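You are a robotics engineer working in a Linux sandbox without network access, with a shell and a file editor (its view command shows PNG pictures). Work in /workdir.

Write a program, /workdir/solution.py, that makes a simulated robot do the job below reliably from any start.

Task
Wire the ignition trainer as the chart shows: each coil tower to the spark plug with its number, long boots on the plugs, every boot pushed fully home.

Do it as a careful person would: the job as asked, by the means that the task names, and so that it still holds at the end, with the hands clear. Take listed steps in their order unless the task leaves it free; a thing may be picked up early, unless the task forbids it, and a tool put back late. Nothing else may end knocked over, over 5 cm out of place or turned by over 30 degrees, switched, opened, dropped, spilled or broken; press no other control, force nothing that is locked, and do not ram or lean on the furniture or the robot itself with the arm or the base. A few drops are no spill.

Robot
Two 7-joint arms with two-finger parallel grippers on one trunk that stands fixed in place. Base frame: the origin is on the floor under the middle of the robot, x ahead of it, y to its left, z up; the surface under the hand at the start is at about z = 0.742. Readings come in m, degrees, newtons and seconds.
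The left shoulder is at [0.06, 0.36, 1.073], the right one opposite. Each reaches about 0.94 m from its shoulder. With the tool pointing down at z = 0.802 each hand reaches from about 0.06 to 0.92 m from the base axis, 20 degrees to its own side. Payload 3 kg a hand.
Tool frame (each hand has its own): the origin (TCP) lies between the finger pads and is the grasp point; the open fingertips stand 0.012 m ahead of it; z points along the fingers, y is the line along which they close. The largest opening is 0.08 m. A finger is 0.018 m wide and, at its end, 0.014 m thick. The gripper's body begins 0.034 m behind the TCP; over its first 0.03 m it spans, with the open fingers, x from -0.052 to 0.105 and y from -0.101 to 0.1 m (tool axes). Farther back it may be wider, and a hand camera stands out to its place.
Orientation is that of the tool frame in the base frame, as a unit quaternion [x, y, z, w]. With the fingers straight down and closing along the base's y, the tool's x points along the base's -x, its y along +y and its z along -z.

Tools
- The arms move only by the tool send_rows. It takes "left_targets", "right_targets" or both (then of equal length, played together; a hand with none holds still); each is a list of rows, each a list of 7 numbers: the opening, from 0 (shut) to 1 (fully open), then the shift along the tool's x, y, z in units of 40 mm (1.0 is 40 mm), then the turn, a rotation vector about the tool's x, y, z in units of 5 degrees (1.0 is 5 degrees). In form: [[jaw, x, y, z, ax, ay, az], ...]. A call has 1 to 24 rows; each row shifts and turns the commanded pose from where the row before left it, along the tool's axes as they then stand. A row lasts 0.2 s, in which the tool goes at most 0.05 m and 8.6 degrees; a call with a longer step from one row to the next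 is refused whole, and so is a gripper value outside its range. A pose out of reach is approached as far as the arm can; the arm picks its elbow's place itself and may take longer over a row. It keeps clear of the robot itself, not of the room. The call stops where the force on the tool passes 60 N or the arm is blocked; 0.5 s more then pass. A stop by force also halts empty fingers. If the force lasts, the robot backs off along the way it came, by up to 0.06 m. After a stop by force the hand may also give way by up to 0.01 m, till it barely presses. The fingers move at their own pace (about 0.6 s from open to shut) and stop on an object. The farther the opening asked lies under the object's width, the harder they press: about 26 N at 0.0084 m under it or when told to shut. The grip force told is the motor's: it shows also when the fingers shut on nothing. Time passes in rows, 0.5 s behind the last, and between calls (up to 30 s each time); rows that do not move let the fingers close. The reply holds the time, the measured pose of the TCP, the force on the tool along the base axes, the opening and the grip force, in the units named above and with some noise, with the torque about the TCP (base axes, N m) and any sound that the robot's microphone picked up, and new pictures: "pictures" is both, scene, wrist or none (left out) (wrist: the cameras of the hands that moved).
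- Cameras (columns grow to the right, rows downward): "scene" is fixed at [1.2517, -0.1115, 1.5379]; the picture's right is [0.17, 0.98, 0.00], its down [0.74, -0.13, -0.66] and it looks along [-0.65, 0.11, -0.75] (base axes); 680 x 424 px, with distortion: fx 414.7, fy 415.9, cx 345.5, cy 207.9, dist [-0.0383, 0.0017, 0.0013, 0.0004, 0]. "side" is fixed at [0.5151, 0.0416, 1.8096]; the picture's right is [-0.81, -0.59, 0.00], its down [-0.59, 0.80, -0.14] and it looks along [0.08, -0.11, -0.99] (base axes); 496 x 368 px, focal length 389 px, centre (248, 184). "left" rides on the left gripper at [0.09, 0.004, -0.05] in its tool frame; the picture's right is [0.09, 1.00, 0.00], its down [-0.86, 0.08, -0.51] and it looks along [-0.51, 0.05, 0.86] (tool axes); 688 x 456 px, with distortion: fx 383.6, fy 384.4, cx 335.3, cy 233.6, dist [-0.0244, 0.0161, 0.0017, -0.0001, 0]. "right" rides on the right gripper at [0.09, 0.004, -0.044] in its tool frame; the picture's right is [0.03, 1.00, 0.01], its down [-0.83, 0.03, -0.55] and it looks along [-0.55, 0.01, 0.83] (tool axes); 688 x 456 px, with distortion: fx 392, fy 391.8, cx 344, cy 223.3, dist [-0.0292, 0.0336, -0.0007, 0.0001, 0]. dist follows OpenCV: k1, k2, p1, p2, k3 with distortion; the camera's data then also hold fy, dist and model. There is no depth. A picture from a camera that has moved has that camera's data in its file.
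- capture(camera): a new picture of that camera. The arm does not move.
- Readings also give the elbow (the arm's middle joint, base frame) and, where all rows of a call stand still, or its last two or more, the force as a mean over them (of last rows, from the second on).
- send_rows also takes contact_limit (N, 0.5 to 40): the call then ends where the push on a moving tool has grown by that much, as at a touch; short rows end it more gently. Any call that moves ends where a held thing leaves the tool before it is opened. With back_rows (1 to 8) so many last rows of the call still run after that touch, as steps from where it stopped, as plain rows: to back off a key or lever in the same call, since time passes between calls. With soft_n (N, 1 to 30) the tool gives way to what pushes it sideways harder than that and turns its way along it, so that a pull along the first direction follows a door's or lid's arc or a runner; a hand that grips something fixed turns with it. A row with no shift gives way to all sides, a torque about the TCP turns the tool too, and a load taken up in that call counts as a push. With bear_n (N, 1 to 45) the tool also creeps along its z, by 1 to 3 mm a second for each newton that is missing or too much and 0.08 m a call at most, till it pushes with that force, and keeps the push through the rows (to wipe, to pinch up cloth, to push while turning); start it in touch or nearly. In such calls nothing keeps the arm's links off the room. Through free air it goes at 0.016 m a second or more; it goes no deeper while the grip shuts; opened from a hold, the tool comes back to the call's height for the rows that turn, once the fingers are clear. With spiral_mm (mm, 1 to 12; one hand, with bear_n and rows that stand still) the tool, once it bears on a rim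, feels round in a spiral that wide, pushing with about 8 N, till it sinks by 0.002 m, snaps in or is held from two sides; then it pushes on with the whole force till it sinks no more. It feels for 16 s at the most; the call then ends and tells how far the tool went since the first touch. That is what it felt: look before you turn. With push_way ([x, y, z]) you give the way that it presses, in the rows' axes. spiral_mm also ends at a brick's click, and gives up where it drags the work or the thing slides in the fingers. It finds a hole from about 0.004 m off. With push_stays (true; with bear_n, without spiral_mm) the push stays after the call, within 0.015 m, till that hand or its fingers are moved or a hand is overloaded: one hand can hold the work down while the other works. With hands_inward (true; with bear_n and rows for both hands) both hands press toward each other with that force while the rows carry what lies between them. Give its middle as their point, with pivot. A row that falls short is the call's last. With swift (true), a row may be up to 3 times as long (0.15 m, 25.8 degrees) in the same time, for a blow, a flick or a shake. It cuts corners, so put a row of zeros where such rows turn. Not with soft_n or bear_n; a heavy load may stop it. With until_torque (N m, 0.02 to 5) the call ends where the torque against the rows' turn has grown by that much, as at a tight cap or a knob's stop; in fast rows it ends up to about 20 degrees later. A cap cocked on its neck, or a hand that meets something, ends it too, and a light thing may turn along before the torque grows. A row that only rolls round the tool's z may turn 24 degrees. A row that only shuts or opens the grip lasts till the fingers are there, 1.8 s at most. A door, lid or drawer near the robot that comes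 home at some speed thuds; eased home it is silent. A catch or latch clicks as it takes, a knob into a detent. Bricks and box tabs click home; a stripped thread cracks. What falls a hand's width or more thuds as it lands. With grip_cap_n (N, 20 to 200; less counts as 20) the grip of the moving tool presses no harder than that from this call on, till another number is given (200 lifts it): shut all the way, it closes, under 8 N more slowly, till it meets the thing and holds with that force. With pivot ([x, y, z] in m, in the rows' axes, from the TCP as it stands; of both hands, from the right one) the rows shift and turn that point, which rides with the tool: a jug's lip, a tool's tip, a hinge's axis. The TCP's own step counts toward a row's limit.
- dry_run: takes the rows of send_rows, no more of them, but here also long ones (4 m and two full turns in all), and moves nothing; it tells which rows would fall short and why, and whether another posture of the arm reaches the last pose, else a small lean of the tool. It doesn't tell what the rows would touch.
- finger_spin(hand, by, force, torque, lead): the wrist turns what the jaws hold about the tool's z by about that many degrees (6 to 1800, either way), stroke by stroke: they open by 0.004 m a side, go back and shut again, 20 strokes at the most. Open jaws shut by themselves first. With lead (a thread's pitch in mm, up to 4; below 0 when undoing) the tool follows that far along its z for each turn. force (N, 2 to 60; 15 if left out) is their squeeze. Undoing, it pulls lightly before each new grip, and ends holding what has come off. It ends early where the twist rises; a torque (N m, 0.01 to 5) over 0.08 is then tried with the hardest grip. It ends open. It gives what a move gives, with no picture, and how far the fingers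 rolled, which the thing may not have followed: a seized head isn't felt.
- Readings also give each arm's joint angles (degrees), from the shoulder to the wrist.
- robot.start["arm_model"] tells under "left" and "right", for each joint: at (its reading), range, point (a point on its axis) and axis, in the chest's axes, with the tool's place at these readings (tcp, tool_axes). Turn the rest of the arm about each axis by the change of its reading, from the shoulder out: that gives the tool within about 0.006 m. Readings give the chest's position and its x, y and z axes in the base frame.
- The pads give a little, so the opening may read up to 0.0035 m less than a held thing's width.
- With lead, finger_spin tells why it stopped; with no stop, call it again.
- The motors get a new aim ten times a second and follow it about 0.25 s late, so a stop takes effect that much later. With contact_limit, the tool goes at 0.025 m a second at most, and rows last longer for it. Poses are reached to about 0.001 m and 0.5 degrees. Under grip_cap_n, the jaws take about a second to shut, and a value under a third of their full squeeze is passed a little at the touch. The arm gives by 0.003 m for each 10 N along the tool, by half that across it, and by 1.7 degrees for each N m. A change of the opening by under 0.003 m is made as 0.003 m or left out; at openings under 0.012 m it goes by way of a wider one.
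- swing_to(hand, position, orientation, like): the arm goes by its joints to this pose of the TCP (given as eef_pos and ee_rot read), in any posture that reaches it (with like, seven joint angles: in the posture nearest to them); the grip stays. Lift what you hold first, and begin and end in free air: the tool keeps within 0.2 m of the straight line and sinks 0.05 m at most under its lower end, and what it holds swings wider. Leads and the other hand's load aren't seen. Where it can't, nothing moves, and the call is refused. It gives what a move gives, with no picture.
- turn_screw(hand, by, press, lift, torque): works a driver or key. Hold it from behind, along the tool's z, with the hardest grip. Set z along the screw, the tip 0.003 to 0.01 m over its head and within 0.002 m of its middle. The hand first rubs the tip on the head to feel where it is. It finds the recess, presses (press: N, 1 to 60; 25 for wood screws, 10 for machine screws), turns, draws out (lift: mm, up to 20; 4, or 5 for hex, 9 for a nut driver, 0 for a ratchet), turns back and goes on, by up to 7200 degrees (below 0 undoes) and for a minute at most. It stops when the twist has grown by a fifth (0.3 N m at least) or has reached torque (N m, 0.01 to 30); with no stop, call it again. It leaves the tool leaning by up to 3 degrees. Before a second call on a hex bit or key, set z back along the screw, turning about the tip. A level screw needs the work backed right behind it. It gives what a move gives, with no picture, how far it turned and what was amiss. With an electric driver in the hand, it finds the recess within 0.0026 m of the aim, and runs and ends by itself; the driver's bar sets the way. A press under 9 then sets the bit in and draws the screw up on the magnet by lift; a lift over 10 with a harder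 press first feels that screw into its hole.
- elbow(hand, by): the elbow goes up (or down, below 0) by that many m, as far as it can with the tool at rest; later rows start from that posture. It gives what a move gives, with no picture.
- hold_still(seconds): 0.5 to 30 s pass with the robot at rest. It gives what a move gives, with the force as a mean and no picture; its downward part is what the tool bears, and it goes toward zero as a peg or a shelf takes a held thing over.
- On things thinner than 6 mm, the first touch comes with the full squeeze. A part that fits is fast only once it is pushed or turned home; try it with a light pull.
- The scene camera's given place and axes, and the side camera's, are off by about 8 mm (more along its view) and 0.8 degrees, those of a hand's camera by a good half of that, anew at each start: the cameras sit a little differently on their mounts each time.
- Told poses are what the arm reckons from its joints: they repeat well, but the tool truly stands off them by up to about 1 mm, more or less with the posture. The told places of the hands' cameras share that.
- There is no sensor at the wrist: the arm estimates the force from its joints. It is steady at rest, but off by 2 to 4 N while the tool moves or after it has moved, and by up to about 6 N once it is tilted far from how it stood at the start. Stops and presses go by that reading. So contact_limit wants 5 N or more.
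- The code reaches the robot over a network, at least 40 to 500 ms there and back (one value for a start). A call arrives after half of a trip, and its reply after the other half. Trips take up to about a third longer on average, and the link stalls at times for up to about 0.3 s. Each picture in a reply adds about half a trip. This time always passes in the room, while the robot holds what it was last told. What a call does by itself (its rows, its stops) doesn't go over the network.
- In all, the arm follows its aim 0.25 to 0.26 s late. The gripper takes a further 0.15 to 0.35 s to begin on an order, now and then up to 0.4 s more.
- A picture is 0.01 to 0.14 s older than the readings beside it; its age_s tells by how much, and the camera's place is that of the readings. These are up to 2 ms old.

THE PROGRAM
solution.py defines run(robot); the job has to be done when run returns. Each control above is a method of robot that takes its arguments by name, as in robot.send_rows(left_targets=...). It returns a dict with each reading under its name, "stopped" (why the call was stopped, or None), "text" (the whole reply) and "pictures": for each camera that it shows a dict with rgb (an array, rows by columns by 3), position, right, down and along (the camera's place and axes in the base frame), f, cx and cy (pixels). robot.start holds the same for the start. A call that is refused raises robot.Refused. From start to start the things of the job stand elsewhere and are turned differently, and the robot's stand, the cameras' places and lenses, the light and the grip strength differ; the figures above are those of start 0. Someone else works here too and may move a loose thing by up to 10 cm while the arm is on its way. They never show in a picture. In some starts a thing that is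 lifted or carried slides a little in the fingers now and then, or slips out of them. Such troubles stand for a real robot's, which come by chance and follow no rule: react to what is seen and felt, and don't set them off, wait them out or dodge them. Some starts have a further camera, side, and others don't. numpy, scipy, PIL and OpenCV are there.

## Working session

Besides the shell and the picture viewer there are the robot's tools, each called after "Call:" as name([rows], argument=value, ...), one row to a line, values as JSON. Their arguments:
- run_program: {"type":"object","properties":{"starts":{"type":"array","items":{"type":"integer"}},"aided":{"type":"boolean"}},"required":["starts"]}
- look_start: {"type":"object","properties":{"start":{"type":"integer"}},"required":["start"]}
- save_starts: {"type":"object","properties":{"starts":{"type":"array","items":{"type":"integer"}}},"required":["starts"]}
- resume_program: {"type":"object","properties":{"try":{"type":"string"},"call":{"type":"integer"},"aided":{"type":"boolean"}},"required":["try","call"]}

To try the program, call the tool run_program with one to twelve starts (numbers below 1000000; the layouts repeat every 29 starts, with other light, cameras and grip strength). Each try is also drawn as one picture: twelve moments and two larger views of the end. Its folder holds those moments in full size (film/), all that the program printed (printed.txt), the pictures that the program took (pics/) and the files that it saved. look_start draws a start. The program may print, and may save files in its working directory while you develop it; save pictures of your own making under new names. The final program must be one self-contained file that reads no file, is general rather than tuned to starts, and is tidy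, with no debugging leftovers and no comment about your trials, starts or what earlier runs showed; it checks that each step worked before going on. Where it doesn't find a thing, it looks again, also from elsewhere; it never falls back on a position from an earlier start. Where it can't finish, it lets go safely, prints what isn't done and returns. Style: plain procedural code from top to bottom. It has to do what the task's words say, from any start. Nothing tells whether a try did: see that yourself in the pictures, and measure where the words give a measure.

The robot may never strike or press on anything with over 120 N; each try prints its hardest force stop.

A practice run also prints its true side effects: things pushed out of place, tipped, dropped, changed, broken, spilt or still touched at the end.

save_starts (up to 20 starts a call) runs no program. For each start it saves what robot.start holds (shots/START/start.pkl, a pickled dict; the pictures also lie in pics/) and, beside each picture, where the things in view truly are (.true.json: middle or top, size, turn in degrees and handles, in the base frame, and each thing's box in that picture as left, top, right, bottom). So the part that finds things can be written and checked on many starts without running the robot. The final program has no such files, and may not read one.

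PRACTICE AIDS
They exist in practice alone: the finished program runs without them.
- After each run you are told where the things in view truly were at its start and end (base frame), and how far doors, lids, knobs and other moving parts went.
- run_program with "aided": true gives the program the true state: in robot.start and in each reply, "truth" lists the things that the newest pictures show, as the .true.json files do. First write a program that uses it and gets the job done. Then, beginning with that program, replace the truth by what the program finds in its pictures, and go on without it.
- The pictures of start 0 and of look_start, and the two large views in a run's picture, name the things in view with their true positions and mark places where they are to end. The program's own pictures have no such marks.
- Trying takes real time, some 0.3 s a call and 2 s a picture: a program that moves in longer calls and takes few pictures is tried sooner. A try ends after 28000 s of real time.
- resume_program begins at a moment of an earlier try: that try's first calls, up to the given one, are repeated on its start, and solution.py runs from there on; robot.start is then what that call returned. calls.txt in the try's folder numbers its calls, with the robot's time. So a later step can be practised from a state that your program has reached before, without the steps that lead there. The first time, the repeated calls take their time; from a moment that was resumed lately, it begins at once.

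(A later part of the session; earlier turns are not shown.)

```bash
cd /workdir && cat src/i_act.py
```

```text
# ---------------------------------------------------------------- handling the leads

def seen_again(job, plan):
    """The plan, corrected by a close look from above its grasp; None if the lead is no longer there."""
    view = look(job, plan["hand"])
    if "piece" in plan:
        piece = plan["piece"]
        ways = unit(np.gradient(piece, axis=0))
        shifts = np.outer(np.arange(-0.006, 0.0061, 0.001), unit(np.cross(ways[2], [0, 0, 1])))
        costs = [cable_costs([view, view], piece + shift, ways).mean() + 20 * np.linalg.norm(shift) for shift in shifts]
        log(job, 'cable again', np.round(costs, 2))  #DBG
        return dict(plan, pose=plan["pose"] + np.r_[shifts[np.argmin(costs)], 0, 0, 0]) if min(costs) < 0.6 else None
    old = plan["boot"]
    boot = fit_boot([view] * 2 + job["views"], old["kind"], old["pose"], [0.002, 0.002, 0.002, 5, 4])
    close = boot_scores([view], old["kind"], boot["pose"][None])[0]
    log(job, 'boot again', mm(old["pose"]), mm(boot["pose"]), round(boot["score"], 2), round(close, 2))  #DBG
    if close < 0.35:
        return None
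    if boot_point(boot, plan["grip"])[2] < old["kind"]["radius"] + 0.0025 and abs(boot["pose"][4]) < 6:
        boot["pose"][[2, 4]] = old["kind"]["radius"], 0
    return dict(plan, **boot_grasp(plan["hand"], boot, plan["grip"], plan["lean"], plan["roll"], plan["least_depth"]))


def let_go(job, hand, opening):
    set_jaw(job, hand, opening)
    move(job, hand, drawn_back(pose_of(job, hand), 0.05), contact_limit=15)


def snagged(job, hand):
    """Whether a cable hangs on the raised hand: so near its camera, it looks thick."""
    view = look(job, hand)
    half_widths = cv2.distanceTransform(np.uint8(view["maps"][..., 1] > 0.3), cv2.DIST_L2, 3)
    pixels = np.argwhere(half_widths > view["focal"][0] * CABLE_RADIUS / 0.115)[:, ::-1]
    rays = np.c_[(pixels - view["centre"]) / view["focal"], np.ones(len(pixels))] @ view["axes"].T
    at_covers = view["place"] + rays * (LABELS[0, 2] - view["place"][2]) / np.minimum(rays[:, 2:], -0.01)
    log(job, 'snag?', len(pixels), (at_covers[:, 0] < 0.05).sum())  #DBG
    return (at_covers[:, 0] < 0.05).sum() > 300


def rise(job, hand):
    """Raise the empty hand. If a cable has caught on a finger, tip it off to either side."""
    for _ in range(2):
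        here = pose_of(job, hand)
        if move(job, hand, drawn_back(here, max(HIGH + 0.03 - here[2], 0)), contact_limit=15) and not snagged(job, hand):
            return
        log(job, 'SHED')  #DBG
        upright = np.r_[np.clip(here[0], -0.18, -0.12), here[1], HIGH, wrist_turn(job, hand, here)[1] + 45 * SIDES[hand], 0, 0]
        job["jaw"][hand] = 1.0
        for roll in (0, 65, -65, 0):
            move(job, hand, upright + [0, 0, 0, 0, 0, roll], contact_limit=15)


def pick_up(job, plan):
    """Take hold as planned. Gives the plan with the grasp as it turned out, or None."""
    hand = plan["hand"]
    job["jaw"][hand] = plan["opening"] / FULL_OPENING
    above = drawn_back(plan["pose"], 0.07)
    plan = move(job, hand, at_height(above, max(HIGH, above[2])), above) and seen_again(job, plan)
    if not plan:
        return None
    pose = plan["pose"]
    if move(job, hand, drawn_back(pose, 0.035), step=0.02):
        move(job, hand, pose, step=CREEP, contact_limit=8)
    depth = plan["depth"] + (pose[:3] - pose_of(job, hand)[:3]) @ tool_axes(pose)[:, 2]
    if depth < FINGERTIP + 0.001:
        squeeze = 2 * plan["radius"] - set_jaw(job, hand, 0)
        log(job, 'shut', 'depth %.1f (%.1f) squeeze %.1f' % (1000 * depth, 1000 * plan["depth"], 1000 * squeeze), job["reply"][hand + "_gripper_force"])  #DBG
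        if -0.0015 < squeeze < 0.004:
            return dict(plan, depth=depth)
    let_go(job, hand, plan["opening"])
    return None


def rake(job, plan):
    """Reach in under the posts, down behind the lead, and draw it out. True if nothing stopped the hand."""
    hand, pose = plan["hand"], plan["pose"]
    job["jaw"][hand] = 0.0
    job["tried"].append(pose)
    entry = pose + [0.01, 0, 0.009, 0, 0, 0]
    above = drawn_back(entry, 0.04)
    return (move(job, hand, at_height(above, HIGH), above) and move(job, hand, entry, pose, step=CREEP, contact_limit=8)
            and move(job, hand, *way_for(plan, pose)[2], step=2 * CREEP, contact_limit=10))


def still_held(job, plan):
    return job["reply"][plan["hand"] + "_finger_gap"] > 2 * plan["radius"] - 0.005


def carry(job, plan):
    """Carry what is held to its post, or without one to its clear place. True if it has come there."""
    hand = plan["hand"]
    up, across, down = way_for(plan, pose_of(job, hand))
    pace = {"contact_limit": 15} if seated_boot(plan["lead"]) else {"step": 0.02}
    if move(job, hand, *up, contact_limit=15) and still_held(job, plan) and move(job, hand, *across, **pace):
        move(job, hand, *down, contact_limit=12)
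    return still_held(job, plan) and np.linalg.norm(pose_of(job, hand)[:3] - down[-1][:3]) < 0.03


def lay_down(job, plan):
    """Lower what is held, clear of the posts, and let it go."""
    hand, here = plan["hand"], pose_of(job, plan["hand"])
    low = at_height(here, release_height(plan))
    while crowding(job, hand, low, plan["opening"], trainer_balls(), 0.01) > 0:
        low[0] -= 0.01
    if still_held(job, plan) and here[2] > low[2] + 0.02:
        move(job, hand, at_height(low, here[2]), low, contact_limit=10)
    job["laid"].append(pose_of(job, hand))
    let_go(job, hand, plan["opening"])


def empty_hands(job):
    """Set down whatever the hands hold, and raise them."""
    for hand in SIDES:
        if job["jaw"][hand] == 0:
            lay_down(job, {"hand": hand, "radius": CABLE_RADIUS, "depth": 0.03, "opening": 0.03})
        rise(job, hand)


def push_firmly(job, hand, farthest):
    """Push toward the trainer in small steps, till a boot snaps home or the push is firm, and ease off. Gives the push."""
    push = 0
    for _ in range(25):
        if job["snapped"] or push > FIRM_PUSH or pose_of(job, hand)[0] > farthest:
            break
        step = np.clip((FIRM_PUSH + 2 - push) / 8000, 0.001, 0.004)
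        if not move(job, hand, pose_of(job, hand) + [step, 0, 0, 0, 0, 0]):
            return push
        push = -np.dot(job["reply"][hand + "_force"], heading(job["frame"][3]))
        log(job, ' ramp', mm(pose_of(job, hand)), round(push))  #DBG
    log(job, 'pushed', mm(pose_of(job, hand)), round(push), job["snapped"])  #DBG
    move(job, hand, pose_of(job, hand) - [push / 3000, 0, 0, 0, 0, 0])
    return push


def put_on(job, plan):
    """Feel for the tip of the post with the held boot, and push the boot on. True if it is on."""
    hand, post, depth = plan["hand"], plan["post"], plan["boot"]["kind"]["depth"]
    home, before = post_pose(plan, post, 0), post_pose(plan, post, depth + 0.008)
    job["snapped"] = False
    for lift in (0, 0.004, -0.004):
        move(job, hand, raised(before, lift), contact_limit=15)
        way = tool_axes(pose_of(job, hand))[0].tolist()
        send(job, {hand: still_rows(job, hand, 4)}, bear_n=20, spiral_mm=6, push_way=way)
        off = home - pose_of(job, hand)
        log(job, 'off', mm(-off))  #DBG
        if job["snapped"] or off[0] < depth - 0.007 and np.linalg.norm(off[1:3]) < 0.008:
            push_firmly(job, hand, home[0] + 0.009)
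            return True
        move(job, hand, np.r_[before[0], pose_of(job, hand)[1:]], step=0.01)
        if not still_held(job, plan):
            break
    return False


def check_post(job, post):
    """Take a close look at the boot on the post. Unless it has snapped home, press on its shoulder from behind."""
    tail = home_boot(post)["pose"][:3]
    options = [(strain(job, hand, np.r_[tail, 0, pitch, 0]) + pitch / 20 - 10 * side * tail[1], hand, pitch)
               for hand, side in SIDES.items() for pitch in (8, 15, 22)]
    _, hand, pitch = min(options)
    make_room(job, hand)
    job["jaw"][hand] = 0.027 / FULL_OPENING
    for _ in range(3):
        move(job, hand, np.r_[tail + [0.02, 0, 0.08], 0, pitch, 0])
        ahead = tail_offset(look(job, hand), tail, heading(0))
        log(job, 'home?', post, ahead, job["seated"][post])  #DBG
        if job["seated"][post] and ahead is not None and ahead > -HOME_WITHIN:
            break
        behind = drawn_back(np.r_[tail + [min(ahead or 0, 0) - 0.012, 0, 0], 0, pitch, 0], 0.003)
        move(job, hand, raised(behind, 0.04), behind, step=0.012, contact_limit=10)
        set_jaw(job, hand, 0.0092)
        job["snapped"] = False
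        firm = push_firmly(job, hand, tail[0] + 0.002) > FIRM_PUSH - 10
        move(job, hand, behind, step=0.01)
        let_go(job, hand, 0.027)
        if job["snapped"] or firm and job["seated"][post]:
            job["seated"][post] = True
            break
        if ahead is None and not firm:
            del job["seated"][post]
            job["leads"] = []
            break
    move(job, hand, at_height(pose_of(job, hand), HIGH), contact_limit=15)


def carry_out(job, plan):
    """Do what the plan says. True if it worked."""
    post = plan["post"]
    plan = pick_up(job, plan)
    if not plan:
        return False
    arrived = carry(job, plan)
    if arrived and post is not None:
        if put_on(job, plan):
            let_go(job, plan["hand"], plan["opening"])
            job["seated"][post] = job["snapped"]
            return True
        carry(job, laying(job, plan))
    lay_down(job, plan)
    return arrived and post is None
```

```bash
cd /workdir && cat src/t_main.py; cat exp4.py; cat runs/026_start8/log.txt | tail -40
```

```text
# ---------------------------------------------------------------- the job

def take_step(job):
    """See how the leads lie, and then put one boot on its post or lay one lead where it is handier."""
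    survey(job)
    for lead in job["leads"]:
        if seated_boot(lead) and lead["margin"] == 0:
            check_post(job, seated_boot(lead)["post"])
    plan = choose_plan(job)
    if plan is None:
        return
    plan.setdefault("goal", way_for(plan, plan["pose"])[-1][-1])  #DBG
    log(job, 'PLAN', plan["hand"], 'long' if plan["ball"] < 37 else 'short', 'cable %.0f' % (1000 * ALONG[plan["ball"]]) if "piece" in plan else 'rake%.0f' % (1000 * ALONG[plan["ball"]]) if "raking" in plan else 'boot', 'post', plan["post"], 'cost %.1f' % plan["cost"], mm(plan["pose"]), '->', mm(plan["goal"]), np.round(plan["parts"], 1))  #DBG
    event(job, 'plan', plan={k: v for k, v in plan.items() if k != 'places'})  #DBG
    if not seated_boot(plan["lead"]):
        job["lay before"] = [lead["boots"][1] for lead in job["leads"]]
    job["leads"] = [lead for lead in job["leads"] if unclaimed(lead["boots"], [plan["lead"]])]
    worked = rake(job, plan) if "raking" in plan else carry_out(job, plan)
    rise(job, plan["hand"])
    if not worked:
        log(job, 'FAILED')  #DBG
        job["tried"].append(plan["pose"])
    elif plan["post"] is not None:
        job["laid"] = []
        if not job["seated"][plan["post"]]:
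            check_post(job, plan["post"])


def wire(job):
    """Wire the trainer. Gives what is left undone, or None."""
    views = find_trainer(job)
    numbers = views and read_numbers(views)
    if numbers is None:
        return "the trainer and its numbers were not found, and no lead is fitted"
    job["partner"] = [next(k for k in range(12) if k != post and numbers[k] == numbers[post]) for post in range(12)]
    for _ in range(MOST_STEPS):
        try:
            take_step(job)
            if len(job["seated"]) == 12:
                for post in np.argsort(POST_Y):
                    check_post(job, post)
        except job["robot"].Refused:
            log(job, 'REFUSED', traceback.format_exc())  #DBG
            empty_hands(job)
        if len(job["seated"]) == 12:
            break
    names = [("plug " if post in PLUGS else "tower ") + str(numbers[post]) for post in range(12) if not job["seated"].get(post)]
    return "no boot has snapped home on " + ", ".join(names) if names else None


def run(robot):
    start = robot.start
    job = {"robot": robot, "reply": start, "jaw": {hand: 1.0 for hand in SIDES}, "random": np.random.default_rng(0),
           "shoulder": {hand: np.add(start["chest position"], start["arm_model"][hand]["point"][0]) for hand in SIDES},
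           "snapped": False, "seated": {}, "leads": [], "lay before": [], "tried": [], "laid": []}
    undone = wire(job)
    park(job, *SIDES)
    print("Not done: " + undone if undone else "All six leads are fitted.")
    print('time %.0f plans %d failed %d pics %d' % (job['reply']['time'], sum(e['kind'] == 'plan' for e in EVENTS), len(job["tried"]), len(KEPT)))  #DBG

def wire(job):
    views = find_trainer(job)
    numbers = read_numbers(views)
    job["partner"] = [next(k for k in range(12) if k != post and numbers[k] == numbers[post]) for post in range(12)]
    survey(job)
    gap = lambda l: cKDTree(l["cable"][30:]).query(lead_balls(l)[:BOOT_BALLS, :3])[0].min()
    def holds(lead):
        others = np.concatenate([trainer_balls()] + [lead_balls(o) for o in job["leads"] if o is not lead])
        free = dict(lead, boots=[dict(b, post=None) for b in lead["boots"]])
        return [dict(g, lead=lead) for g in grasps_for(job, free, others)]
    lead = min(job["leads"], key=gap)
    plan = next(dict(g, post=11) for g in holds(lead) if "boot" in g and g["boot"]["kind"] is SHORT and g["hand"] == "right" and g["lean"] < 20)
    log(job, 'PLAN', mm(plan["pose"]), plan["cost"])
    make_room(job, "right")
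    plan = pick_up(job, plan)
    if not plan or not carry(job, plan) or not put_on(job, plan):
        empty_hands(job)
        return "not on"
    let_go(job, "right", plan["opening"])
    job["seated"][11] = job["snapped"]
    job["leads"] = [l for l in job["leads"] if l is not lead]
    rise(job, "right")
    survey(job)
    lead = next(l for l in job["leads"] if seated_boot(l))
    plan = next(g for g in holds(lead) if "piece" in g and ALONG[g["ball"]] < 0.08)
    hand = plan["hand"]
    log(job, 'PLAN', hand, mm(plan["pose"]), plan["cost"], gap(lead), mm(lead["boots"][0]["pose"]))
    make_room(job, hand)
    plan = pick_up(job, plan)
    if not plan:
        return "no hold"
    way = -heading(lead["boots"][0]["pose"][3])
    goal = pose_of(job, hand)
    goal[:3] = [-0.085, goal[1] + 0.09 * np.sign(way[1]), 0.065]
    for lim in range(8):
        if move(job, hand, goal, step=0.001, contact_limit=7) or "changed by" not in job["reply"]["stopped"]:
            break
        take_picture(job, hand)
        if np.linalg.norm(job["reply"][hand + "_force"]) > 30:
            break
    take_picture(job, hand)
    move(job, hand, pose_of(job, hand) - [0, 0.015 * np.sign(way[1]), 0, 0, 0, 0], step=0.004)
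    let_go(job, hand, plan["opening"])
    rise(job, hand)
    survey(job)
    return "experiment"
[-1 p2] coil 0.92 [ 0.6445 -0.1631  0.      3.    ]
[28 p6] swing left [0.8, -33.9, -37.5, 138.2, -21.2, 70.8, -24.4]
[31 p6] swung left [-42.5, -25.7, -0.5, 138.8, -0.2, 67.0, -43.0]
[-1 p10] coil 0.92 [0. 0. 0. 0.]
[-1 p10] coil 1.05 [ 0.004 -0.002  0.01   0.   ]
[-1 p10] coil 1.12 [ 0.    -0.002  0.     0.   ]
[-1 p10] coil 1.05 [ 0.004 -0.004  0.     0.   ]
[-1 p10] coil 1.14 [0. 0. 0. 0.]
[-1 p10] coil 0.83 [-0.002 -0.002  0.     0.   ]
[-1 p10] coil 1.09 [0.002 0.    0.01  0.   ]
[-1 p10] coil 0.91 [ 0.    -0.004  0.01   0.   ]
[-1 p10] coil 1.15 [ 0.    -0.006  0.01   0.   ]
[-1 p10] coil 1.2 [ 0.004 -0.004  0.01   0.   ]
[43 p10] fit [6, 6, 6, 6, 6, 6, 6, 6, 6, 6] [0.1987 0.695  1.0273] [ 0.644  -0.1656  0.7459  2.5403 -0.0009  0.0002 -0.0067 -0.3287  0.1863  0.3773 -0.0005 -0.0053  0.0011  0.2827  0.1409  0.3135]
[43 p10] fit [12, 12, 10, 10, 9, 8, 9, 10, 8, 8] [0.1874 0.7462 1.4045] [ 0.6441 -0.1657  0.7462  2.5724 -0.0007  0.0005 -0.0069 -0.3044  0.1415  0.3548 -0.0003 -0.0049  0.0007  0.294   0.0817  0.3127]
[43 p10] fit [12, 12, 10, 10, 9, 8, 8, 10, 8, 8] [0.15   0.6772 1.3611] [ 0.6441 -0.1656  0.7462  2.5635 -0.0007  0.0005 -0.0068 -0.3116  0.14    0.3665 -0.0004 -0.005   0.0007  0.2826  0.1096  0.3183]
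[-1 p10] digits [1 3 5 2 4 6 1 4 5 2 3 6] [0.89 0.89 0.85 0.94 0.87 0.83 0.95 0.89 0.88 0.96 0.95 0.87] [0.49 0.35 0.28 0.44 0.68 0.25 0.59 0.71 0.2  0.45 0.38 0.25]
[61 p16] survey 6 -28,24:0.9 -21,22:0.9 g28 m28 | -15,-1:0.9 -11,-8:0.8 g27 m27 | -3,25:0.8 -1,21:0.8 g27 m27 | -28,-29:0.9 -26,-26:1.0 g25 m18 | -10,-30:0.9 -7,-31:0.8 g24 m18 | -29,-3:0.8 -27,-0:0.9 g24 m24
[61 p16] PLAN (-265.6 19.9 19.3 89 4 0) -0.2576383640300129
[78 p17] boot again (-265.8 -4.8 14.6 89 4) (-265.6 -5.4 14.0 89 1) 0.94 0.83
[83 p17]     right (-265.1 19.8 18.4 89 1 -0) F [1. 0. 1.] gap 0.0279 {'contact_limit': 8}  
[85 p17] shut depth 4.1 (3.0) squeeze 0.6 49.1
[101 p17]     right (-213.8 18.7 399.5 89 1 0) F [ 0. -0.  0.] gap 0.0184 {'contact_limit': 15}  
[115 p17]     right (-24.5 -102.0 56.4 -0 0 0) F [ 0. -1.  1.] gap 0.0184 {'contact_limit': 12}  
[116 p17]     right (-21.5 -102.1 55.8 0 0 -0) F [1. 0. 0.] gap 0.0184 {'contact_limit': 15}  
[121 p17]     right (3.8 -102.2 55.4 -0 -1 -0) F [-0. -1.  1.] gap 0.0184 {'bear_n': 20, 'spiral_mm': 6} stopped in row 4 (right hand): it sank and bears again, or is held from two sides; the commanded pose is now the measured one HEARD snap
[121 p17] off (-0.2 -0.2 -1.2 -0 -1 -0)
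[121 p17] pushed (3.8 -102.2 55.4 -0 -1 -0) 0 True
[126 p17]     right (5.1 -101.8 105.1 -0 -1 -0) F [ 0. -0.  1.] gap 0.0283 {'contact_limit': 15}  
[130 p17]     right (7.4 -101.6 200.4 -0 -1 -0) F [-0. -1.  1.] gap 0.0283 {'contact_limit': 15}  
[130 p18] snag? 2929 80
[134 p18] swing right [-5.8, -31.2, -32.1, 137.9, -16.9, 69.9, -28.1]
[136 p18] swung right [-41.6, -26.2, -1.3, 138.5, -0.4, 67.4, -42.6]
[143 p24] survey 6 -9,-8:0.6 P11 g5 m5 | =-28,24:0.9 -21,22:0.9 g28 m28 | =-3,25:0.8 -1,21:0.8 g27 m27 | =-28,-29:0.9 -26,-26:1.0 g25 m18 | =-10,-30:0.9 -7,-31:0.8 g24 m18 | -15,1:0.9 -16,-3:0.8 g25 m25
[143 p24] PLAN right (-100.8 -58.4 73.9 116 0 0) 3.4672166810342144 0.022310411088608897 (-88.3 -82.4 75.8 300 -1)
[158 p25] cable again [0.8  0.8  0.8  0.77 0.78 0.77 0.77 0.81 0.81 0.84 0.85 0.85 0.84]
```

```bash
cd /workdir && ./build.sh && cat src/c_camera.py src/d_trainer.py src/e_digits.py src/f_boots.py
```

```text
1348 ../solution.py
# ---------------------------------------------------------------- the hand cameras

def take_picture(job, hand):
    """A picture with its lens, its told place, and that place as seen from the tool."""
    shot = job["robot"].capture(camera=hand)["pictures"][hand]
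    place = np.array(shot["position"], float)
    axes = np.array([shot["right"], shot["down"], shot["along"]], float).T
    tool = Rotation.from_quat(job["reply"][hand + "_ee_rot"]).as_matrix()
    picture = {"hand": hand, "rgb": np.asarray(shot["rgb"], np.float32), "told": (place, axes),
               "mount": ((place - job["reply"][hand + "_eef_pos"]) @ tool, tool.T @ axes),
               "focal": np.array([shot["f"], shot.get("fy", shot["f"])]),
               "centre": np.array([shot["cx"], shot["cy"]]), "dist": np.array(shot.get("dist", [0.0] * 5)),
               "gap": job["reply"][hand + "_finger_gap"]}
    keep(job, picture)  #DBG
    return picture


def corrected(camera, error):
    """A camera's place and axes, shifted and turned by the error of its mount."""
    place, axes = camera
    return place + axes @ error[:3], axes @ Rotation.from_rotvec(error[3:], degrees=True).as_matrix()


def placed(picture, frame, errors):
    """The picture as a view: with its camera's true place and axes in the frame."""
    place, axes = corrected(picture["told"], errors[picture["hand"]])
    return dict(picture, place=from_base(frame, place), axes=about_z(-frame[3]) @ axes)


def project(view, points):
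    """The pixels of the points; far outside the picture for points out of the lens's field."""
    local = (points - view["place"]) @ view["axes"]
    depth = np.maximum(local[..., 2], 1e-6)
    x, y = np.clip(local[..., 0] / depth, -1.3, 1.3), np.clip(local[..., 1] / depth, -1.0, 1.0)
    k1, k2, p1, p2 = view["dist"][:4]
    r2 = x * x + y * y
    gain = 1 + r2 * (k1 + k2 * r2) + 2 * (p1 * y + p2 * x)
    return np.stack([x * gain + p2 * r2, y * gain + p1 * r2], -1) * view["focal"] + view["centre"]


def sample(image, pixels):
    """The image's values at the pixels, 0 outside it."""
    flat = pixels.reshape(-1, 2).astype(np.float32)
    padded = np.pad(flat, ((0, -len(flat) % 1024), (0, 0))).reshape(-1, 1024, 2)
    values = cv2.remap(image, padded, None, cv2.INTER_LINEAR)
    return values.reshape(-1, *image.shape[2:])[:len(flat)].reshape(pixels.shape[:-1] + image.shape[2:])


def level_grid(middle, half_x, half_y, cell):
    """Points on the level plane round middle; x runs down the rows, y along them."""
    xs, ys = (np.arange(-round(half / cell), round(half / cell) + 1) * cell for half in (half_x, half_y))
    return np.stack(np.meshgrid(xs, ys, [0.0], indexing="ij"), -1)[:, :, 0] + middle


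def aimed(job, hand, point, distance, yaw, pitch):
    """The pose at which the hand's camera looks at the point, drawn in if it is out of reach."""
    place, axes = job["mount"][hand]
    pose = np.array([0, 0, 0, yaw, pitch, 0], float)
    pose[:3] = point - tool_axes(pose) @ (place + distance * axes[:, 2])
    inward = unit((from_base(job["frame"], job["shoulder"][hand]) - pose[:3])[:2])
    for _ in range(40):
        reach = stretch(job, hand, pose)
        pose[:2] += 0.01 * inward * (int(reach > 0.68) - int(reach < 0.27))
    return pose


def lookout(job, hand, x, y, pitch):
    """The pose high over the table from which the hand looks at (x, y), mirrored to its own side."""
    return aimed(job, hand, [x, y * SIDES[hand], 0], job["focal"][hand] / 880, 0, pitch)


# ---------------------------------------------------------------- finding the trainer

def square_edges(view, grid, cell, band):
    """How much brighter it is inside than outside each of the four sides of a label at each grid point."""
    light = np.sqrt(sample(view["rgb"].mean(2), project(view, grid)))
    half = round(LABEL_SIDE / 2 / cell)
    sides = []
    for axis in (0, 1):
        slope = ndimage.gaussian_filter1d(light, band / cell, axis, order=1) * band / cell
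        slope = ndimage.uniform_filter1d(slope, 2 * half - 1, 1 - axis)
        sides += [np.roll(slope, half, axis), -np.roll(slope, -half, axis)]
    return np.array(sides)


def find_coil(view, middle, half_x, half_y, yaws):
    """The row of six tower labels in a view, as a frame [x, y, z, yaw] within the view's, or None."""
    best, found, cell = 0.35, None, 0.002
    for yaw, z in itertools.product(yaws, np.arange(-0.03, 0.031, 0.01)):
        turn = about_z(yaw)
        grid = level_grid([0, 0, z + LABELS[6, 2]], half_x, half_y, cell) @ turn.T + middle
        squares = cv2.GaussianBlur(np.maximum(square_edges(view, grid, cell, 0.002).min(0), 0), (0, 0), 0.7)
        row = np.array([np.roll(squares, -round(y / cell), 1) for y in POST_Y[TOWERS]])
        score = np.prod(row, 0) ** (1 / 6)
        if score.max() > best:
            best = score.max()
            found = np.r_[grid.reshape(-1, 3)[score.argmax()] - turn @ (LABELS[6] * [1, 0, 1]), yaw]
    log(None, 'coil', round(best, 2), found)  #DBG
    return found


def label_pixels(view, posts, within):
    """The pixel of the middle of each of these posts' labels that shows near its expected place."""
    pixels, cell = {}, 0.00025
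    for post in posts:
        grid = level_grid(LABELS[post], within + 0.016, within + 0.016, cell)
        margin = round(0.016 / cell)
        sides = square_edges(view, grid, cell, 0.0007)[:, margin:-margin, margin:-margin]
        score = np.prod(np.maximum(sides, 0), 0) ** 0.25
        i, j = np.unravel_index(score.argmax(), score.shape)
        if score.max() > 0.12 and 0 < min(i, j) and max(i, j) < len(score) - 1:
            pixels[post] = project(view, grid[i + margin, j + margin])
    return pixels


def fit_to_labels(job, pictures, marks):
    """Fit the trainer's frame and the errors of both camera mounts; gives the median miss in pixels."""
    def misses(x):
        errors = {"left": x[4:10], "right": x[10:]}
        found = [project(placed(picture, x[:4], errors), LABELS[list(mark)]) - list(mark.values())
                 for picture, mark in zip(pictures, marks) if mark]
        return np.r_[np.concatenate(found).ravel(), x[4:] * np.tile([30, 30, 30, 0.7, 0.7, 0.7], 2)]

    start = np.r_[job["frame"], job["errors"]["left"], job["errors"]["right"]]
    fit = least_squares(misses, start, loss="soft_l1", f_scale=0.5, x_scale="jac")
    job["frame"], job["errors"] = fit.x[:4], {"left": fit.x[4:10], "right": fit.x[10:]}
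    log(job, 'fit', [len(m) for m in marks], np.percentile(np.abs(fit.fun), [50, 90, 99]), fit.x)  #DBG
    return np.median(np.abs(fit.fun))


def calibrate(job, pictures):
    """Refine the trainer's frame and the camera mounts: first by the tower labels, then by all."""
    marks = []
    for picture in pictures:
        coil = find_coil(placed(picture, job["frame"], job["errors"]), [0.05, 0, 0], 0.07, 0.17, [-2, 0, 2])
        marks.append({})
        if coil is not None:
            frame = job["frame"] + np.r_[about_z(job["frame"][3]) @ coil[:3], coil[3]]
            marks[-1] = label_pixels(placed(picture, frame, job["errors"]), TOWERS, 0.005)
    if any(sum(len(m) > 3 for p, m in zip(pictures, marks) if p["hand"] == hand) < 3 for hand in SIDES):
        return False
    miss = fit_to_labels(job, pictures, marks)
    for within in (0.004, 0.002):
        marks = [label_pixels(placed(p, job["frame"], job["errors"]), range(12), within) for p in pictures]
        miss = fit_to_labels(job, pictures, marks)
    for hand in SIDES:
        places, axes = zip(*(picture["mount"] for picture in pictures if picture["hand"] == hand))
        told = np.mean(places, 0), Rotation.from_matrix(axes).mean().as_matrix()
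        job["mount"][hand] = corrected(told, job["errors"][hand])
    return miss < 0.8


def find_trainer(job):
    """Look out for the trainer from several places, and calibrate on it from all round."""
    for x, y, yaw, pitch in [(0.42, 0, 0, 0), (0.45, 0, 0, 15), (0.42, 0.15, 15, 5), (0.42, -0.15, -15, 5),
                             (0.42, 0, 0, -20)]:
        job["frame"] = np.array([0, 0, ROUGH_TABLE_Z, 0])
        job["errors"] = {hand: np.zeros(6) for hand in SIDES}
        move_both(job, {hand: [x, y + 0.15 * side, 0.38, yaw - 10 * side, pitch, 0] for hand, side in SIDES.items()})
        pictures = [take_picture(job, hand) for hand in SIDES]
        job["mount"] = {picture["hand"]: picture["mount"] for picture in pictures}
        job["focal"] = {picture["hand"]: picture["focal"][0] for picture in pictures}
        views = (placed(picture, job["frame"], job["errors"]) for picture in pictures)
        coils = (find_coil(view, [0.7, y, 0], 0.35, 0.45, range(-45, 46, 3)) for view in views)
        coil = next((coil for coil in coils if coil is not None), None)
        if coil is None:
            continue
        job["frame"] = job["frame"] + coil
        for hand, side in SIDES.items():
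            make_room(job, hand)
            for turn, lean in [(-50, 0), (0, 22), (45, 0), (0, -22)]:
                distance = job["focal"][hand] / 1500
                move(job, hand, aimed(job, hand, [0.02, 0.07 * side, 0.078], distance, turn * side, lean))
                pictures.append(take_picture(job, hand))
        if calibrate(job, pictures):
            return [placed(picture, job["frame"], job["errors"]) for picture in pictures]
    return None


def label_digit(view, post):
    """How well a post's label fits each of the digits 1 to 6 in a view."""
    grid = level_grid(LABELS[post], 0.0095, 0.0095, 0.00025)[::-1, ::-1]
    light = sample(view["rgb"].mean(2), project(view, grid))
    ink = light < np.percentile(light, [3, 90]).mean()
    rows, columns = np.flatnonzero(ink.sum(1) > 3), np.flatnonzero(ink.sum(0) > 3)
    if len(rows) < 20 or len(columns) < 10:
        return np.zeros(6)
    shape = cv2.resize(-light[rows[0]:rows[-1] + 1, columns[0]:columns[-1] + 1], (5, 7), interpolation=cv2.INTER_AREA)
    patterns = np.array([[mark == "#" for mark in "".join(DIGITS.split()[k::6])] for k in range(6)])
    return np.corrcoef(shape.ravel(), patterns)[0, 1:]


def read_numbers(views):
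    """The number of each of the twelve posts, or None if the labels can't be read."""
    fits = [[np.zeros(6)] for _ in POST_Y]
    for view in views:
        for post in label_pixels(view, range(12), 0.002):
            fits[post].append(label_digit(view, post))
    fits = np.array([np.max(each, 0) for each in fits])
    digits = np.concatenate([linear_sum_assignment(-fits[posts])[1] for posts in (PLUGS, TOWERS)])
    log(None, 'digits', digits + 1, fits[range(12), digits].round(2), (fits[range(12), digits] - np.sort(fits, 1)[:, -2]).round(2))  #DBG
    clear = fits[range(12), digits] > 0.6
    return digits + 1 if min(clear[PLUGS].sum(), clear[TOWERS].sum()) >= 5 else None


# ---------------------------------------------------------------- finding the boots

def with_maps(job, view):
    """The view with five maps: clear of the fingers, red, black, light and bluish."""
    clear = np.zeros(view["rgb"].shape[:2], np.float32)
    clear[4:-4, 4:-4] = 1
    from_tool = dict(view, place=job["mount"][view["hand"]][0], axes=job["mount"][view["hand"]][1])
    for side in (1, -1):
        corners = [[x * wide, side * (view["gap"] / 2 + y), z] for z, wide, thick in FINGER_SECTIONS
                   for x in (1.1, -1.1) for y in (-0.002, thick + 0.002)]
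        cv2.fillConvexPoly(clear, cv2.convexHull(project(from_tool, np.array(corners)).astype(np.int32)), 0)
    pixels = project(view, level_grid([-0.15, 0, 0], 0.17, 0.55, 0.01))
    table = sample(view["rgb"], pixels)[sample(clear, pixels) > 0.9]
    white = np.median(table if len(table) > 20 else view["rgb"].reshape(-1, 3), 0)
    r, g, b = cv2.split(cv2.GaussianBlur(view["rgb"] / np.maximum(white, 1), (0, 0), 0.7))
    red = np.clip((r - (g + b) / 2) / 0.8, 0, 1)
    black = np.clip((0.7 - np.maximum(r, b)) / 0.3, 0, 1)
    return dict(view, maps=np.dstack([clear, red, black, g, np.clip(b - g, -0.02, 0.08)]))


def masked(view, rods):
    """The view with the rods, each given by its two ends and its radius, marked as not clear."""
    clear = view["maps"][..., 0].copy()
    for ends, radius in rods:
        width = 2 * radius * view["focal"][0] / max((ends[0] - view["place"]) @ view["axes"][:, 2], 0.1)
        cv2.line(clear, *project(view, ends).round().astype(int).tolist(), 0, max(round(width), 1))
    return dict(view, maps=np.dstack([clear, view["maps"][..., 1:]]))


def look(job, hand):
    return with_maps(job, placed(take_picture(job, hand), job["frame"], job["errors"]))


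def boot_scores(views, kind, poses):
    """How well boots at poses [x, y, z of the tail, yaw, rise] fit the views, from 0 to about 1."""
    along = np.linspace(0.008, kind["length"] - 0.004, 6)
    radius = np.interp(along, [0, TAPER], [0.0045, kind["radius"]])
    rings = [np.c_[along, side * radius + np.sign(side) * more, front * radius] for side, more, front in
             [(0, 0, 1), (1, -0.002, 0.3), (-1, -0.002, 0.3), (1, 0.002, 0), (-1, 0.002, 0)]]
    cable = [[s, t, CABLE_RADIUS] for t in (0, 0.0045, -0.0045) for s in (0.002, -0.002, -0.006, -0.01)]
    probes = np.concatenate(rings + [cable]).astype(np.float32)
    tails, axis = poses[:, :3], heading(poses[:, 3], poses[:, 4])
    total, count = 0, 0.2
    for view in views:
        side = unit(np.cross(view["place"] - tails, axis))
        points = tails[:, None] + probes @ np.stack([axis, side, np.cross(axis, side)], 1)
        values = sample(view["maps"], project(view, points))
        _, red, black, light, bluish = values[:, :30].reshape(-1, 5, 6, 5).transpose(3, 0, 1, 2)
        middle, left, right = values[:, 30:, 1].reshape(-1, 3, 4).transpose(1, 0, 2)
        # Where another cable crosses the tail, the joint is neither sharp nor even.
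        behind = np.minimum(2 * middle[:, 1:], 1).mean(1)
        joint = np.maximum(0.5 * behind + 0.7 * (middle[:, 1] - middle[:, 0]) - 0.9 * np.abs(left - right).mean(1),
                           0.25 * behind * (kind is LONG))
        edge = np.abs(light[:, 1:3] - light[:, 3:])
        if kind is LONG:
            body, edge = black[:, :3], np.tanh(edge / 0.4)
        else:
            body = np.clip(1 - black - 3 * red, 0, 1)[:, :3]
            edge = np.tanh(edge / 0.25 + (bluish[:, 1:3] - bluish[:, 3:]) / 0.05) * (red[:, 3:] < 0.1)
        score = joint * body.mean((1, 2)) ** 2 * np.maximum(0.2 + edge.mean((1, 2)), 0)
        seen = values[..., 0].min(1)
        total, count = total + seen * np.sqrt(score), count + seen
    sunk = kind["radius"] - tails[:, 2] - np.minimum(TAPER * axis[:, 2], kind["length"] * axis[:, 2])
    return total / count - 30 * np.maximum(sunk, 0) - np.clip(-3 * sunk, 0, 0.04) - 0.04 * np.abs(axis[:, 2])


def fit_boot(views, kind, pose, spread):
    """The boot that fits the views best near that pose."""
    noise = np.random.default_rng(0).normal(size=(8, 200, 5))
    for steps in noise:
        poses = pose + steps * spread
        scores = boot_scores(views, kind, poses)
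        best = poses[np.argsort(-scores)[:16]]
        pose, spread = best.mean(0), 0.7 * best.std(0) + 0.3 * np.asarray(spread)
    return {"kind": kind, "pose": pose, "score": scores.max(), "post": None}


def boot_point(boot, from_tail):
    return boot["pose"][:3] + np.multiply.outer(from_tail, heading(*boot["pose"][3:]))


def alike(boot, other):
    """Whether two boots take up much the same room."""
    return np.linalg.norm(boot_point(boot, 0.02) - boot_point(other, 0.02)) < 0.013


def behind_posts(points):
    return (points[..., 0] > 0.06) & (abs(points[..., 1]) < 0.42)


def find_boots(views, kind, seated):
    """The likeliest loose boots of a kind. They are sought where the red of a cable has a corner."""
    views = [masked(view, [(boot_point(boot, np.array([0, 0.02])), 0.004) for boot in seated]) for view in views]
    guesses = []
    grid = level_grid([-0.16, 0, kind["radius"]], 0.28, 0.78, 0.002)
    around = np.array(list(itertools.product([-0.003, 0, 0.003], [-0.003, 0, 0.003], [0], range(0, 360, 15), [0])))
    for view in views:
        red = sample(view["maps"][..., 1], project(view, grid))
        corners = cv2.goodFeaturesToTrack(red, 90, 0.04, 4, mask=np.uint8(~behind_posts(grid)), blockSize=4)
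        for j, i in [] if corners is None else corners[:, 0].astype(int):
            poses = np.r_[grid[i, j], 0, 0] + around
            scores = boot_scores([view], kind, poses)
            if scores.max() > 0.25:
                ray = np.r_[view["place"] - grid[i, j], 0, 0]
                poses = poses[scores.argmax()] + np.outer(np.arange(0, 0.08, 0.003), ray / ray[2])
                poses = np.concatenate([poses + [0, 0, 0, 0, rise] for rise in (0, -25)])
                scores = boot_scores(views, kind, poses)
                guesses.append({"pose": poses[scores.argmax()], "score": scores.max()})
    tried, boots = [], []
    for guess in sorted(guesses, key=lambda each: -each["score"]):
        if len(seated + tried) < 13 and not any(alike(guess, boot) for boot in seated + tried):
            tried.append(fit_boot(views, kind, guess["pose"], [0.003, 0.003, 0.003, 10, 8]))
    for boot in sorted(tried, key=lambda each: -each["score"]):
        if boot["score"] > 0.3 and not any(alike(boot, other) for other in seated + boots):
            boots.append(boot)
    return boots[:8 - len(seated)]


def tail_offset(view, tail, axis):
    """How far a boot's tail is ahead of its expected place, along its axis; None if it isn't seen."""
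    offsets = np.arange(0.012, -0.035, -0.00025)
    side = unit(np.cross(view["place"] - tail, axis))
    line = tail + CABLE_RADIUS * np.cross(axis, side) + np.outer(offsets, axis)
    red = np.mean([sample(view["maps"][..., 1], project(view, line + t * side)) for t in (-0.001, 0, 0.001)], 0)
    first = np.argmax(red > 0.4 * red.max())
    return offsets[first] if red.max() > 0.2 and first > 0 else None
```

```bash
cd /workdir && cat src/g_cables.py; cat src/dbg.py src/z_dbg.py; cat pl.sh lg.sh; ls runs | tail -30
```

```text
# ---------------------------------------------------------------- tracing the cables

def cable_view(view, boots):
    """The view with two maps: where a cable would not be hidden by a finger, boot or post, and red."""
    rods = [(np.array([[0, y, POST_Z], [0.04, y, POST_Z]]), 0.007) for y in POST_Y]
    rods += [(boot_point(boot, np.array([0.012, boot["kind"]["length"] - 0.006])), 0.01)
             for boot in boots if boot["score"] > SURE_BOOT]
    return masked(dict(view, maps=view["maps"][..., :2]), rods)


def cable_costs(views, points, directions):
    """How unlike a cable with that direction each point looks: about 0 on one and 1 beside it."""
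    total, count = 0, 1e-6
    for view in views:
        side = 0.004 * unit(np.cross(view["place"] - points, directions))
        values = sample(view["maps"], project(view, np.stack([points, points + side, points - side])))
        seen, (middle, left, right) = values[0, :, 0], values[..., 1]
        ridge = np.clip((middle - np.maximum(left, right)) / (0.6 * middle + 0.03), 0, 1)
        total, count = total + seen * (np.clip(1 - middle / 0.45, 0, 1) + 0.25 * (1 - ridge)), count + seen
    unseen = 0.15 * np.clip(2 - count, 0, 1) + 0.25 * np.clip(1 - count, 0, 1)
    height = points[:, 2] - CABLE_RADIUS
    sunk = np.minimum(-100 * (height + 0.001), np.where(points[:, 0] < NEAREST_X, 0.1, np.inf))
    return total / count + unseen + np.maximum(0.4 * height, sunk) + behind_posts(points)


def misfits(views, lead):
    return cable_costs(views, lead["cable"], unit(np.gradient(lead["cable"], axis=0)))


def overlap(gaps):
    """1 where two points, that far apart, are on the same stretch of cable; else 0."""
    return np.clip(3.2 - 500 * np.sqrt(gaps ** 2 @ [1, 1, 0.3]), 0, 1)


def best_of_each(keys, most):
    """Of rows that are sorted from best to worst, the indices of the first few with each key."""
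    codes = np.floor(keys).astype(np.int64) @ 1009 ** np.arange(keys.shape[1])
    order = np.argsort(codes, kind="stable")
    rank = np.arange(len(order)) - np.searchsorted(codes[order], codes[order])
    return np.sort(order[rank < most])


def trace(views, boot, count, taken):
    """The likely courses of the cable from a boot on, of count points, best first, with costs. They shun taken points."""
    random, tree = np.random.default_rng(0), cKDTree(taken)
    paths, costs = boot_point(boot, np.array([[0, -TRACE_STEP]])), np.zeros(1)
    for _ in range(count - 2):
        parents = np.arange(5000) % len(paths)
        before = unit(paths[:, -1] - paths[:, -2])[parents]
        ways = unit(before + random.normal(size=(5000, 3)) * random.uniform(0.04, 0.33, (5000, 1)))
        points = paths[parents, -1] + TRACE_STEP * ways
        totals = costs[parents] + BEND_COST * ((ways - before) ** 2).sum(1) + cable_costs(views, points, ways)
        totals += overlap(paths[parents, :-1] - points[:, None]).max(1)
        totals += 0.5 * overlap(taken[tree.query(points)[1]] - points)
        kept = np.argsort(totals)
        kept = kept[best_of_each(np.c_[points[kept] / 0.002, ways[kept] / 0.2], 1)]
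        kept = kept[best_of_each(points[kept] / [0.007, 0.007, 0.012], 10)][:400]
        paths, costs = np.concatenate([paths[parents[kept]], points[kept, None]], 1), totals[kept]
    return paths[:200], costs[:200]


def trace_half(views, boot, taken):
    return trace(views, boot, CABLE_BALLS // 2, taken)


def join_halves(one, other):
    """The best whole cable that two traced halves make, if it has to have a lead's length, and its cost."""
    chords = other[0][None, :, -1] - one[0][:, None, -1]
    ways = [unit(paths[:, -1] - paths[:, -2]) for paths, _ in (one, other)]
    bends = ((unit(chords) - ways[0][:, None]) ** 2).sum(2) + ((unit(chords) + ways[1]) ** 2).sum(2)
    steps = one[0].shape[1]
    excess = np.linalg.norm(chords, axis=2) + 2 * (steps - 1) * TRACE_STEP - CABLE_LENGTH
    (first, rows), (second, columns) = (np.unique(paths.reshape(-1, 3), axis=0, return_inverse=True)
                                        for paths, _ in (one, other))
    shared = overlap(first[:, None] - second)[:, columns.reshape(-1, steps)].max(2)[rows.reshape(-1, steps)].sum(1)
    costs = one[1][:, None] + other[1] + 0.6 * BEND_COST * bends + (excess / 0.006) ** 2 + np.maximum(shared - 2, 0)
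    i, j = np.unravel_index(costs.argmin(), costs.shape)
    return np.r_[one[0][i], other[0][j, ::-1]], costs.min()


def pair_boots(job, views, longs, shorts, taken):
    """The leads, best first: each has its two boots, its cable, and how much worse any other pairing would be."""
    halves = [[trace_half(views, boot, taken) for boot in boots] for boots in (longs, shorts)]
    cables, gains = {}, np.zeros((len(longs), len(shorts)))
    for i, j in np.ndindex(gains.shape):
        cables[i, j], cost = join_halves(halves[0][i], halves[1][j])
        if longs[i]["post"] is not None:
            # The mate of a boot that was carried to its plug can't lie where a short boot lay before.
            cost += 10 if any(alike(shorts[j], boot) for boot in job["lay before"]) else -6
        gains[i, j] = max(20 * (min(longs[i]["score"], 0.8) + min(shorts[j]["score"], 0.8)) - cost, 0)
    pairs = linear_sum_assignment(-gains)
    leads = []
    for i, j in sorted(zip(*pairs), key=lambda pair: -gains[pair]):
        others = gains.copy()
        others[i, j] = 0
        margin = gains[pairs].sum() - others[linear_sum_assignment(-others)].sum()
        if gains[i, j] > LEAST_GAIN:
            leads.append({"boots": [longs[i], shorts[j]], "cable": cables[i, j], "margin": margin})
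            leads[-1]["gain"] = gains[i, j]  #DBG
    return leads


def home_boot(post):
    kind = LONG if post in PLUGS else SHORT
    return {"kind": kind, "pose": np.array([kind["home"], POST_Y[post], POST_Z, 0, 0]), "score": 1, "post": post}


def loose_boots(lead):
    return [boot for boot in lead["boots"] if boot["post"] is None]


def seated_boot(lead):
    return next((boot for boot in lead["boots"] if boot["post"] is not None), None)


def unclaimed(boots, leads):
    return [boot for boot in boots if not any(alike(boot, other) for lead in leads for other in lead["boots"])]


def cable_points(leads):
    return np.concatenate([LABELS] + [lead["cable"] for lead in leads])


def unmoved_leads(job, views, boots):
    """The leads of the last survey that still lie as they did."""
    half_wired = any(job["partner"][post] not in job["seated"] for post in job["seated"])
    leads = []
    for lead in job["leads"]:
        moved = (misfits(views, lead) > 0.8).sum() > 3
        ends = [next((boot for boot in boots if alike(boot, old)), None) for old in lead["boots"]]
        if all(ends) and lead["margin"] > 0 and (not moved or half_wired and not loose_boots(lead)):
            leads.append(dict(lead, boots=ends))
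            leads[-1]["kept"] = True  #DBG
    return leads


def find_leads(job, views):
    """The leads in the views. Where a boot has no mate, the mate is guessed from the cable's course."""
    seated = {post: home_boot(post) for post in job["seated"]}
    single = [boot for post, boot in seated.items() if job["partner"][post] not in seated]
    longs, shorts = ([boot for boot in single if boot["kind"] is kind]
                     + find_boots(views, kind, [boot for boot in seated.values() if boot["kind"] is kind])
                     for kind in (LONG, SHORT))
    boots = list(seated.values()) + longs + shorts
    views = [cable_view(view, boots) for view in views]
    leads = unmoved_leads(job, views, boots)
    for plug in PLUGS:
        ends = [seated.get(plug), seated.get(job["partner"][plug])]
        if all(ends) and unclaimed(ends, leads):
            halves = [trace_half(views, boot, cable_points(leads)) for boot in ends]
            leads.append({"boots": ends, "cable": join_halves(*halves)[0], "margin": np.inf})
            leads[-1]["gain"] = 32 - join_halves(*halves)[1]  #DBG
    leads += pair_boots(job, views, unclaimed(longs, leads), unclaimed(shorts, leads), cable_points(leads))
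    leads = sorted(leads, key=lambda lead: len(loose_boots(lead)))[:6]
    for boot in sorted(longs + shorts, key=lambda each: -each["score"]):
        if not unclaimed([boot], leads) or len(leads) >= 6 and boot["post"] is None:
            continue
        cables, costs = trace(views, boot, CABLE_BALLS, cable_points(leads))
        log(None, 'lone', mm(boot["pose"]), round(boot["score"], 2), round(costs[0], 1))  #DBG
        if boot["score"] > SURE_BOOT or 40 * boot["score"] - costs[0] > LEAST_GAIN:
            cable = cables[0]
            order, kind = (1, SHORT) if boot["kind"] is LONG else (-1, LONG)
            mate = {"kind": kind, "pose": np.r_[cable[-1], yaw_of(cable[-2] - cable[-5]), 0], "score": 0, "post": None}
            leads.append({"boots": [boot, mate][::order], "cable": cable[::order], "margin": 0})
            leads[-1]["gain"] = 40 * boot["score"] - costs[0]  #DBG
    return leads


def survey(job):
    """Look over the table with both hands, never from quite the same places, and longer if something is in doubt."""
    job["jaw"] = {hand: 1.0 for hand in SIDES}
    job["views"], leads = [], []
    park(job, *SIDES)
    for place in LOOKOUTS + job["random"].uniform(-1, 1, (len(LOOKOUTS), 3)) * [0.03, 0.01, 4]:
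        move_both(job, {hand: lookout(job, hand, *place) for hand in SIDES})
        job["views"] += [look(job, hand) for hand in SIDES]
        if len(job["views"]) in (6, 10):
            leads = find_leads(job, job["views"])
            log(job, 'survey', len(job["views"]), describe(leads))  #DBG
            if len(leads) == 6 and all(lead["margin"] > SURE_PAIR * (len(loose_boots(lead)) == 1) for lead in leads):
                break
    event(job, 'survey', ids=[v['id'] for v in job["views"]], leads=leads)  #DBG
    job["leads"] = leads


import pickle, time, copy, traceback
np.set_printoptions(precision=4, suppress=True, linewidth=200)
KEPT = []
EVENTS = []
LINES = []
def log(job, *a):
    LINES.append('[%.0f p%d] ' % (job['reply']['time'] if job and 'reply' in job else -1, len(KEPT)) + ' '.join(map(str, a)))
def mm(p):
    return '(' + ' '.join(['%.1f' % (1000 * v) for v in p[:3]] + ['%.0f' % v for v in p[3:]]) + ')'
def note(job, rows, options):
    r = job['reply']
    if r['stopped'] or r.get('heard') or options:
        for h in rows:
            log(job, '   ', h, mm(pose_of(job, h)), 'F', np.round(np.array(r[h + '_force']) @ about_z(job['frame'][3])), 'gap', r[h + '_finger_gap'], {k: v for k, v in options.items() if k != 'push_way'}, r['stopped'] or '', 'HEARD ' + str(r['heard']) if r.get('heard') else '')
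def describe(leads):
    return ' | '.join(('=' if l.get('kept') else '') + '%s g%.0f m%.0f' % (' '.join('P%d' % b['post'] if b['post'] is not None else '%.0f,%.0f:%.1f' % (*(100 * b['pose'][:2]), b['score']) for b in l['boots']), l['gain'], l['margin']) for l in leads)
def keep(job, picture):
    picture['id'] = len(KEPT)
    KEPT.append(dict(picture, rgb=cv2.imencode('.jpg', picture['rgb'].astype(np.uint8), [cv2.IMWRITE_JPEG_QUALITY, 97, cv2.IMWRITE_JPEG_SAMPLING_FACTOR, cv2.IMWRITE_JPEG_SAMPLING_FACTOR_444])[1], reply={k: v for k, v in job['reply'].items() if k not in ('pictures', 'text', 'arm_model')}))
def event(job, kind, **k):
    EVENTS.append(dict(kind=kind, job=copy.deepcopy({a: b for a, b in job.items() if a not in ('robot', 'reply', 'views')}), time=job['reply']['time'], **copy.deepcopy(k)))
def dump():
    pickle.dump((KEPT, EVENTS), open('kept.pkl', 'wb'))
    open('log.txt', 'w').write('\n'.join(LINES) + '\n')
_run = run
def run(robot):
    try:
        _run(robot)
    finally:
        dump()
#!/bin/bash
# one line per plan
python - "$@" <<'P'
import sys,re
for d in sys.argv[1:]:
    print('==',d); out=[]
    for l in open(f'/workdir/runs/{d}/log.txt'):
        m=re.match(r'\[(\d+) p(\d+)\] PLAN (\w)\w+ (\w)\w+ (.*?) post (\w+) cost (\S+) \((.*?)\) -> \((.*?)\)',l)
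        if m:
            f=lambda s:(lambda v:'%.0f,%.0f,%.0f/%s,%s'%(float(v[0])/10,float(v[1])/10,float(v[2])/10,v[3],v[4]))(s.split())
            out.append('%d t%s %s%s %s c%s %s>%s'%(len(out),m[1],m[3].upper(),m[4],m[5].replace('cable ','k').replace('boot',''),m[7],f(m[8]),f(m[9]) if m[6]=='None' else 'P'+m[6]))
        elif out:
            if 'FAILED' in l: out[-1]+=' FAIL'
            if 'snap' in l and 'HEARD' in l: out[-1]+=' snap'
            if 'thud' in l: out[-1]+=' thud'
            if 'changed by as much' in l: out[-1]+=' T'+re.search(r"limit': (\d+)",l)[1]
            if 'passed its limit' in l: out[-1]+=' HIT'+re.search(r'limit at (\d+)',l)[1]
            elif 'stopped' in l and 'changed by' not in l and 'sank' not in l: out[-1]+=' ['+l.split('hand): ')[-1][:28]+']'
    print(*out,sep='\n')
P
#!/bin/bash
# condensed log
grep -v 'contact_limit.: [0-9]*}  *$' /workdir/runs/$1/log.txt | grep -v -E '\] (coil|fit|digits|cable again)|^ ' | sed -E "s/stopped in row [0-9]+ \((left|right) hand\): //; s/; the commanded pose[^H]*//; s/it sank and bears again, or is held from two sides/SANK /; s/the force on the tool changed by as much as was asked/TOUCH /; s/'//g; s/  +/ /g; s/(0\.[0-9]{5})[0-9]+/\1/g"
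019_start2
019_start4
019_start6
019_start8
021_start10
021_start11
021_start13
021_start14
021_start15
021_start16
021_start18
021_start3
022_start13
022_start15
022_start18
023_start29
023_start31
023_start32
023_start34
023_start36
023_start38
023_start39
023_start40
023_start41
023_start43
023_start44
023_start45
024_start8
025_start8
026_start8
```

```bash
cd /workdir && cat pics.py; python pics.py 026_start8 3 0.8 18 19 20 21 22 23 24 25; ls runs/026_start8 runs/026_start8/film
```

```text
"""pics.py run cols scale id id ... (suffix d: draw leads)"""
from off import *
d=sys.argv[1]; K,E=load_run(d); ims=[]
for a in sys.argv[4:]:
    i=int(a.rstrip('d')); e=[e for e in E if i in e.get('ids',[])]
    v=views_of(K,E[0],[i])[0]
    ims.append(draw(v,e[0]['leads'] if e and a.endswith('d') else []))
mont(ims,int(sys.argv[2]),'v/a.png',float(sys.argv[3]))
runs/026_start8:
calls.txt
film
film.png
kept.pkl
log.txt
pics
printed.txt
solution.py

runs/026_start8/film:
00_0s.png
01_21s.png
02_28s.png
03_40s.png
04_59s.png
05_74s.png
06_101s.png
07_106s.png
08_122s.png
09_139s.png
10_154s.png
11_163s.pngTraceback (most recent call last):
  File "/workdir/pics.py", line 6, in <module>
    v=views_of(K,E[0],[i])[0]
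      ~~~~~~~~^^^^^^^^^^^^
  File "/workdir/off.py", line 24, in views_of
    return [placed(dict(K[i],rgb=K[i]['rgb'].astype(np.float32)),j['frame'],j['errors']) for i in (ids if ids is not None else e['ids'])]
                        ~^^^
IndexError: list index out of range
```

```bash
cd /workdir && python pics.py 026_start8 2 1 17 21 23 24
```

```text
(no output)
```

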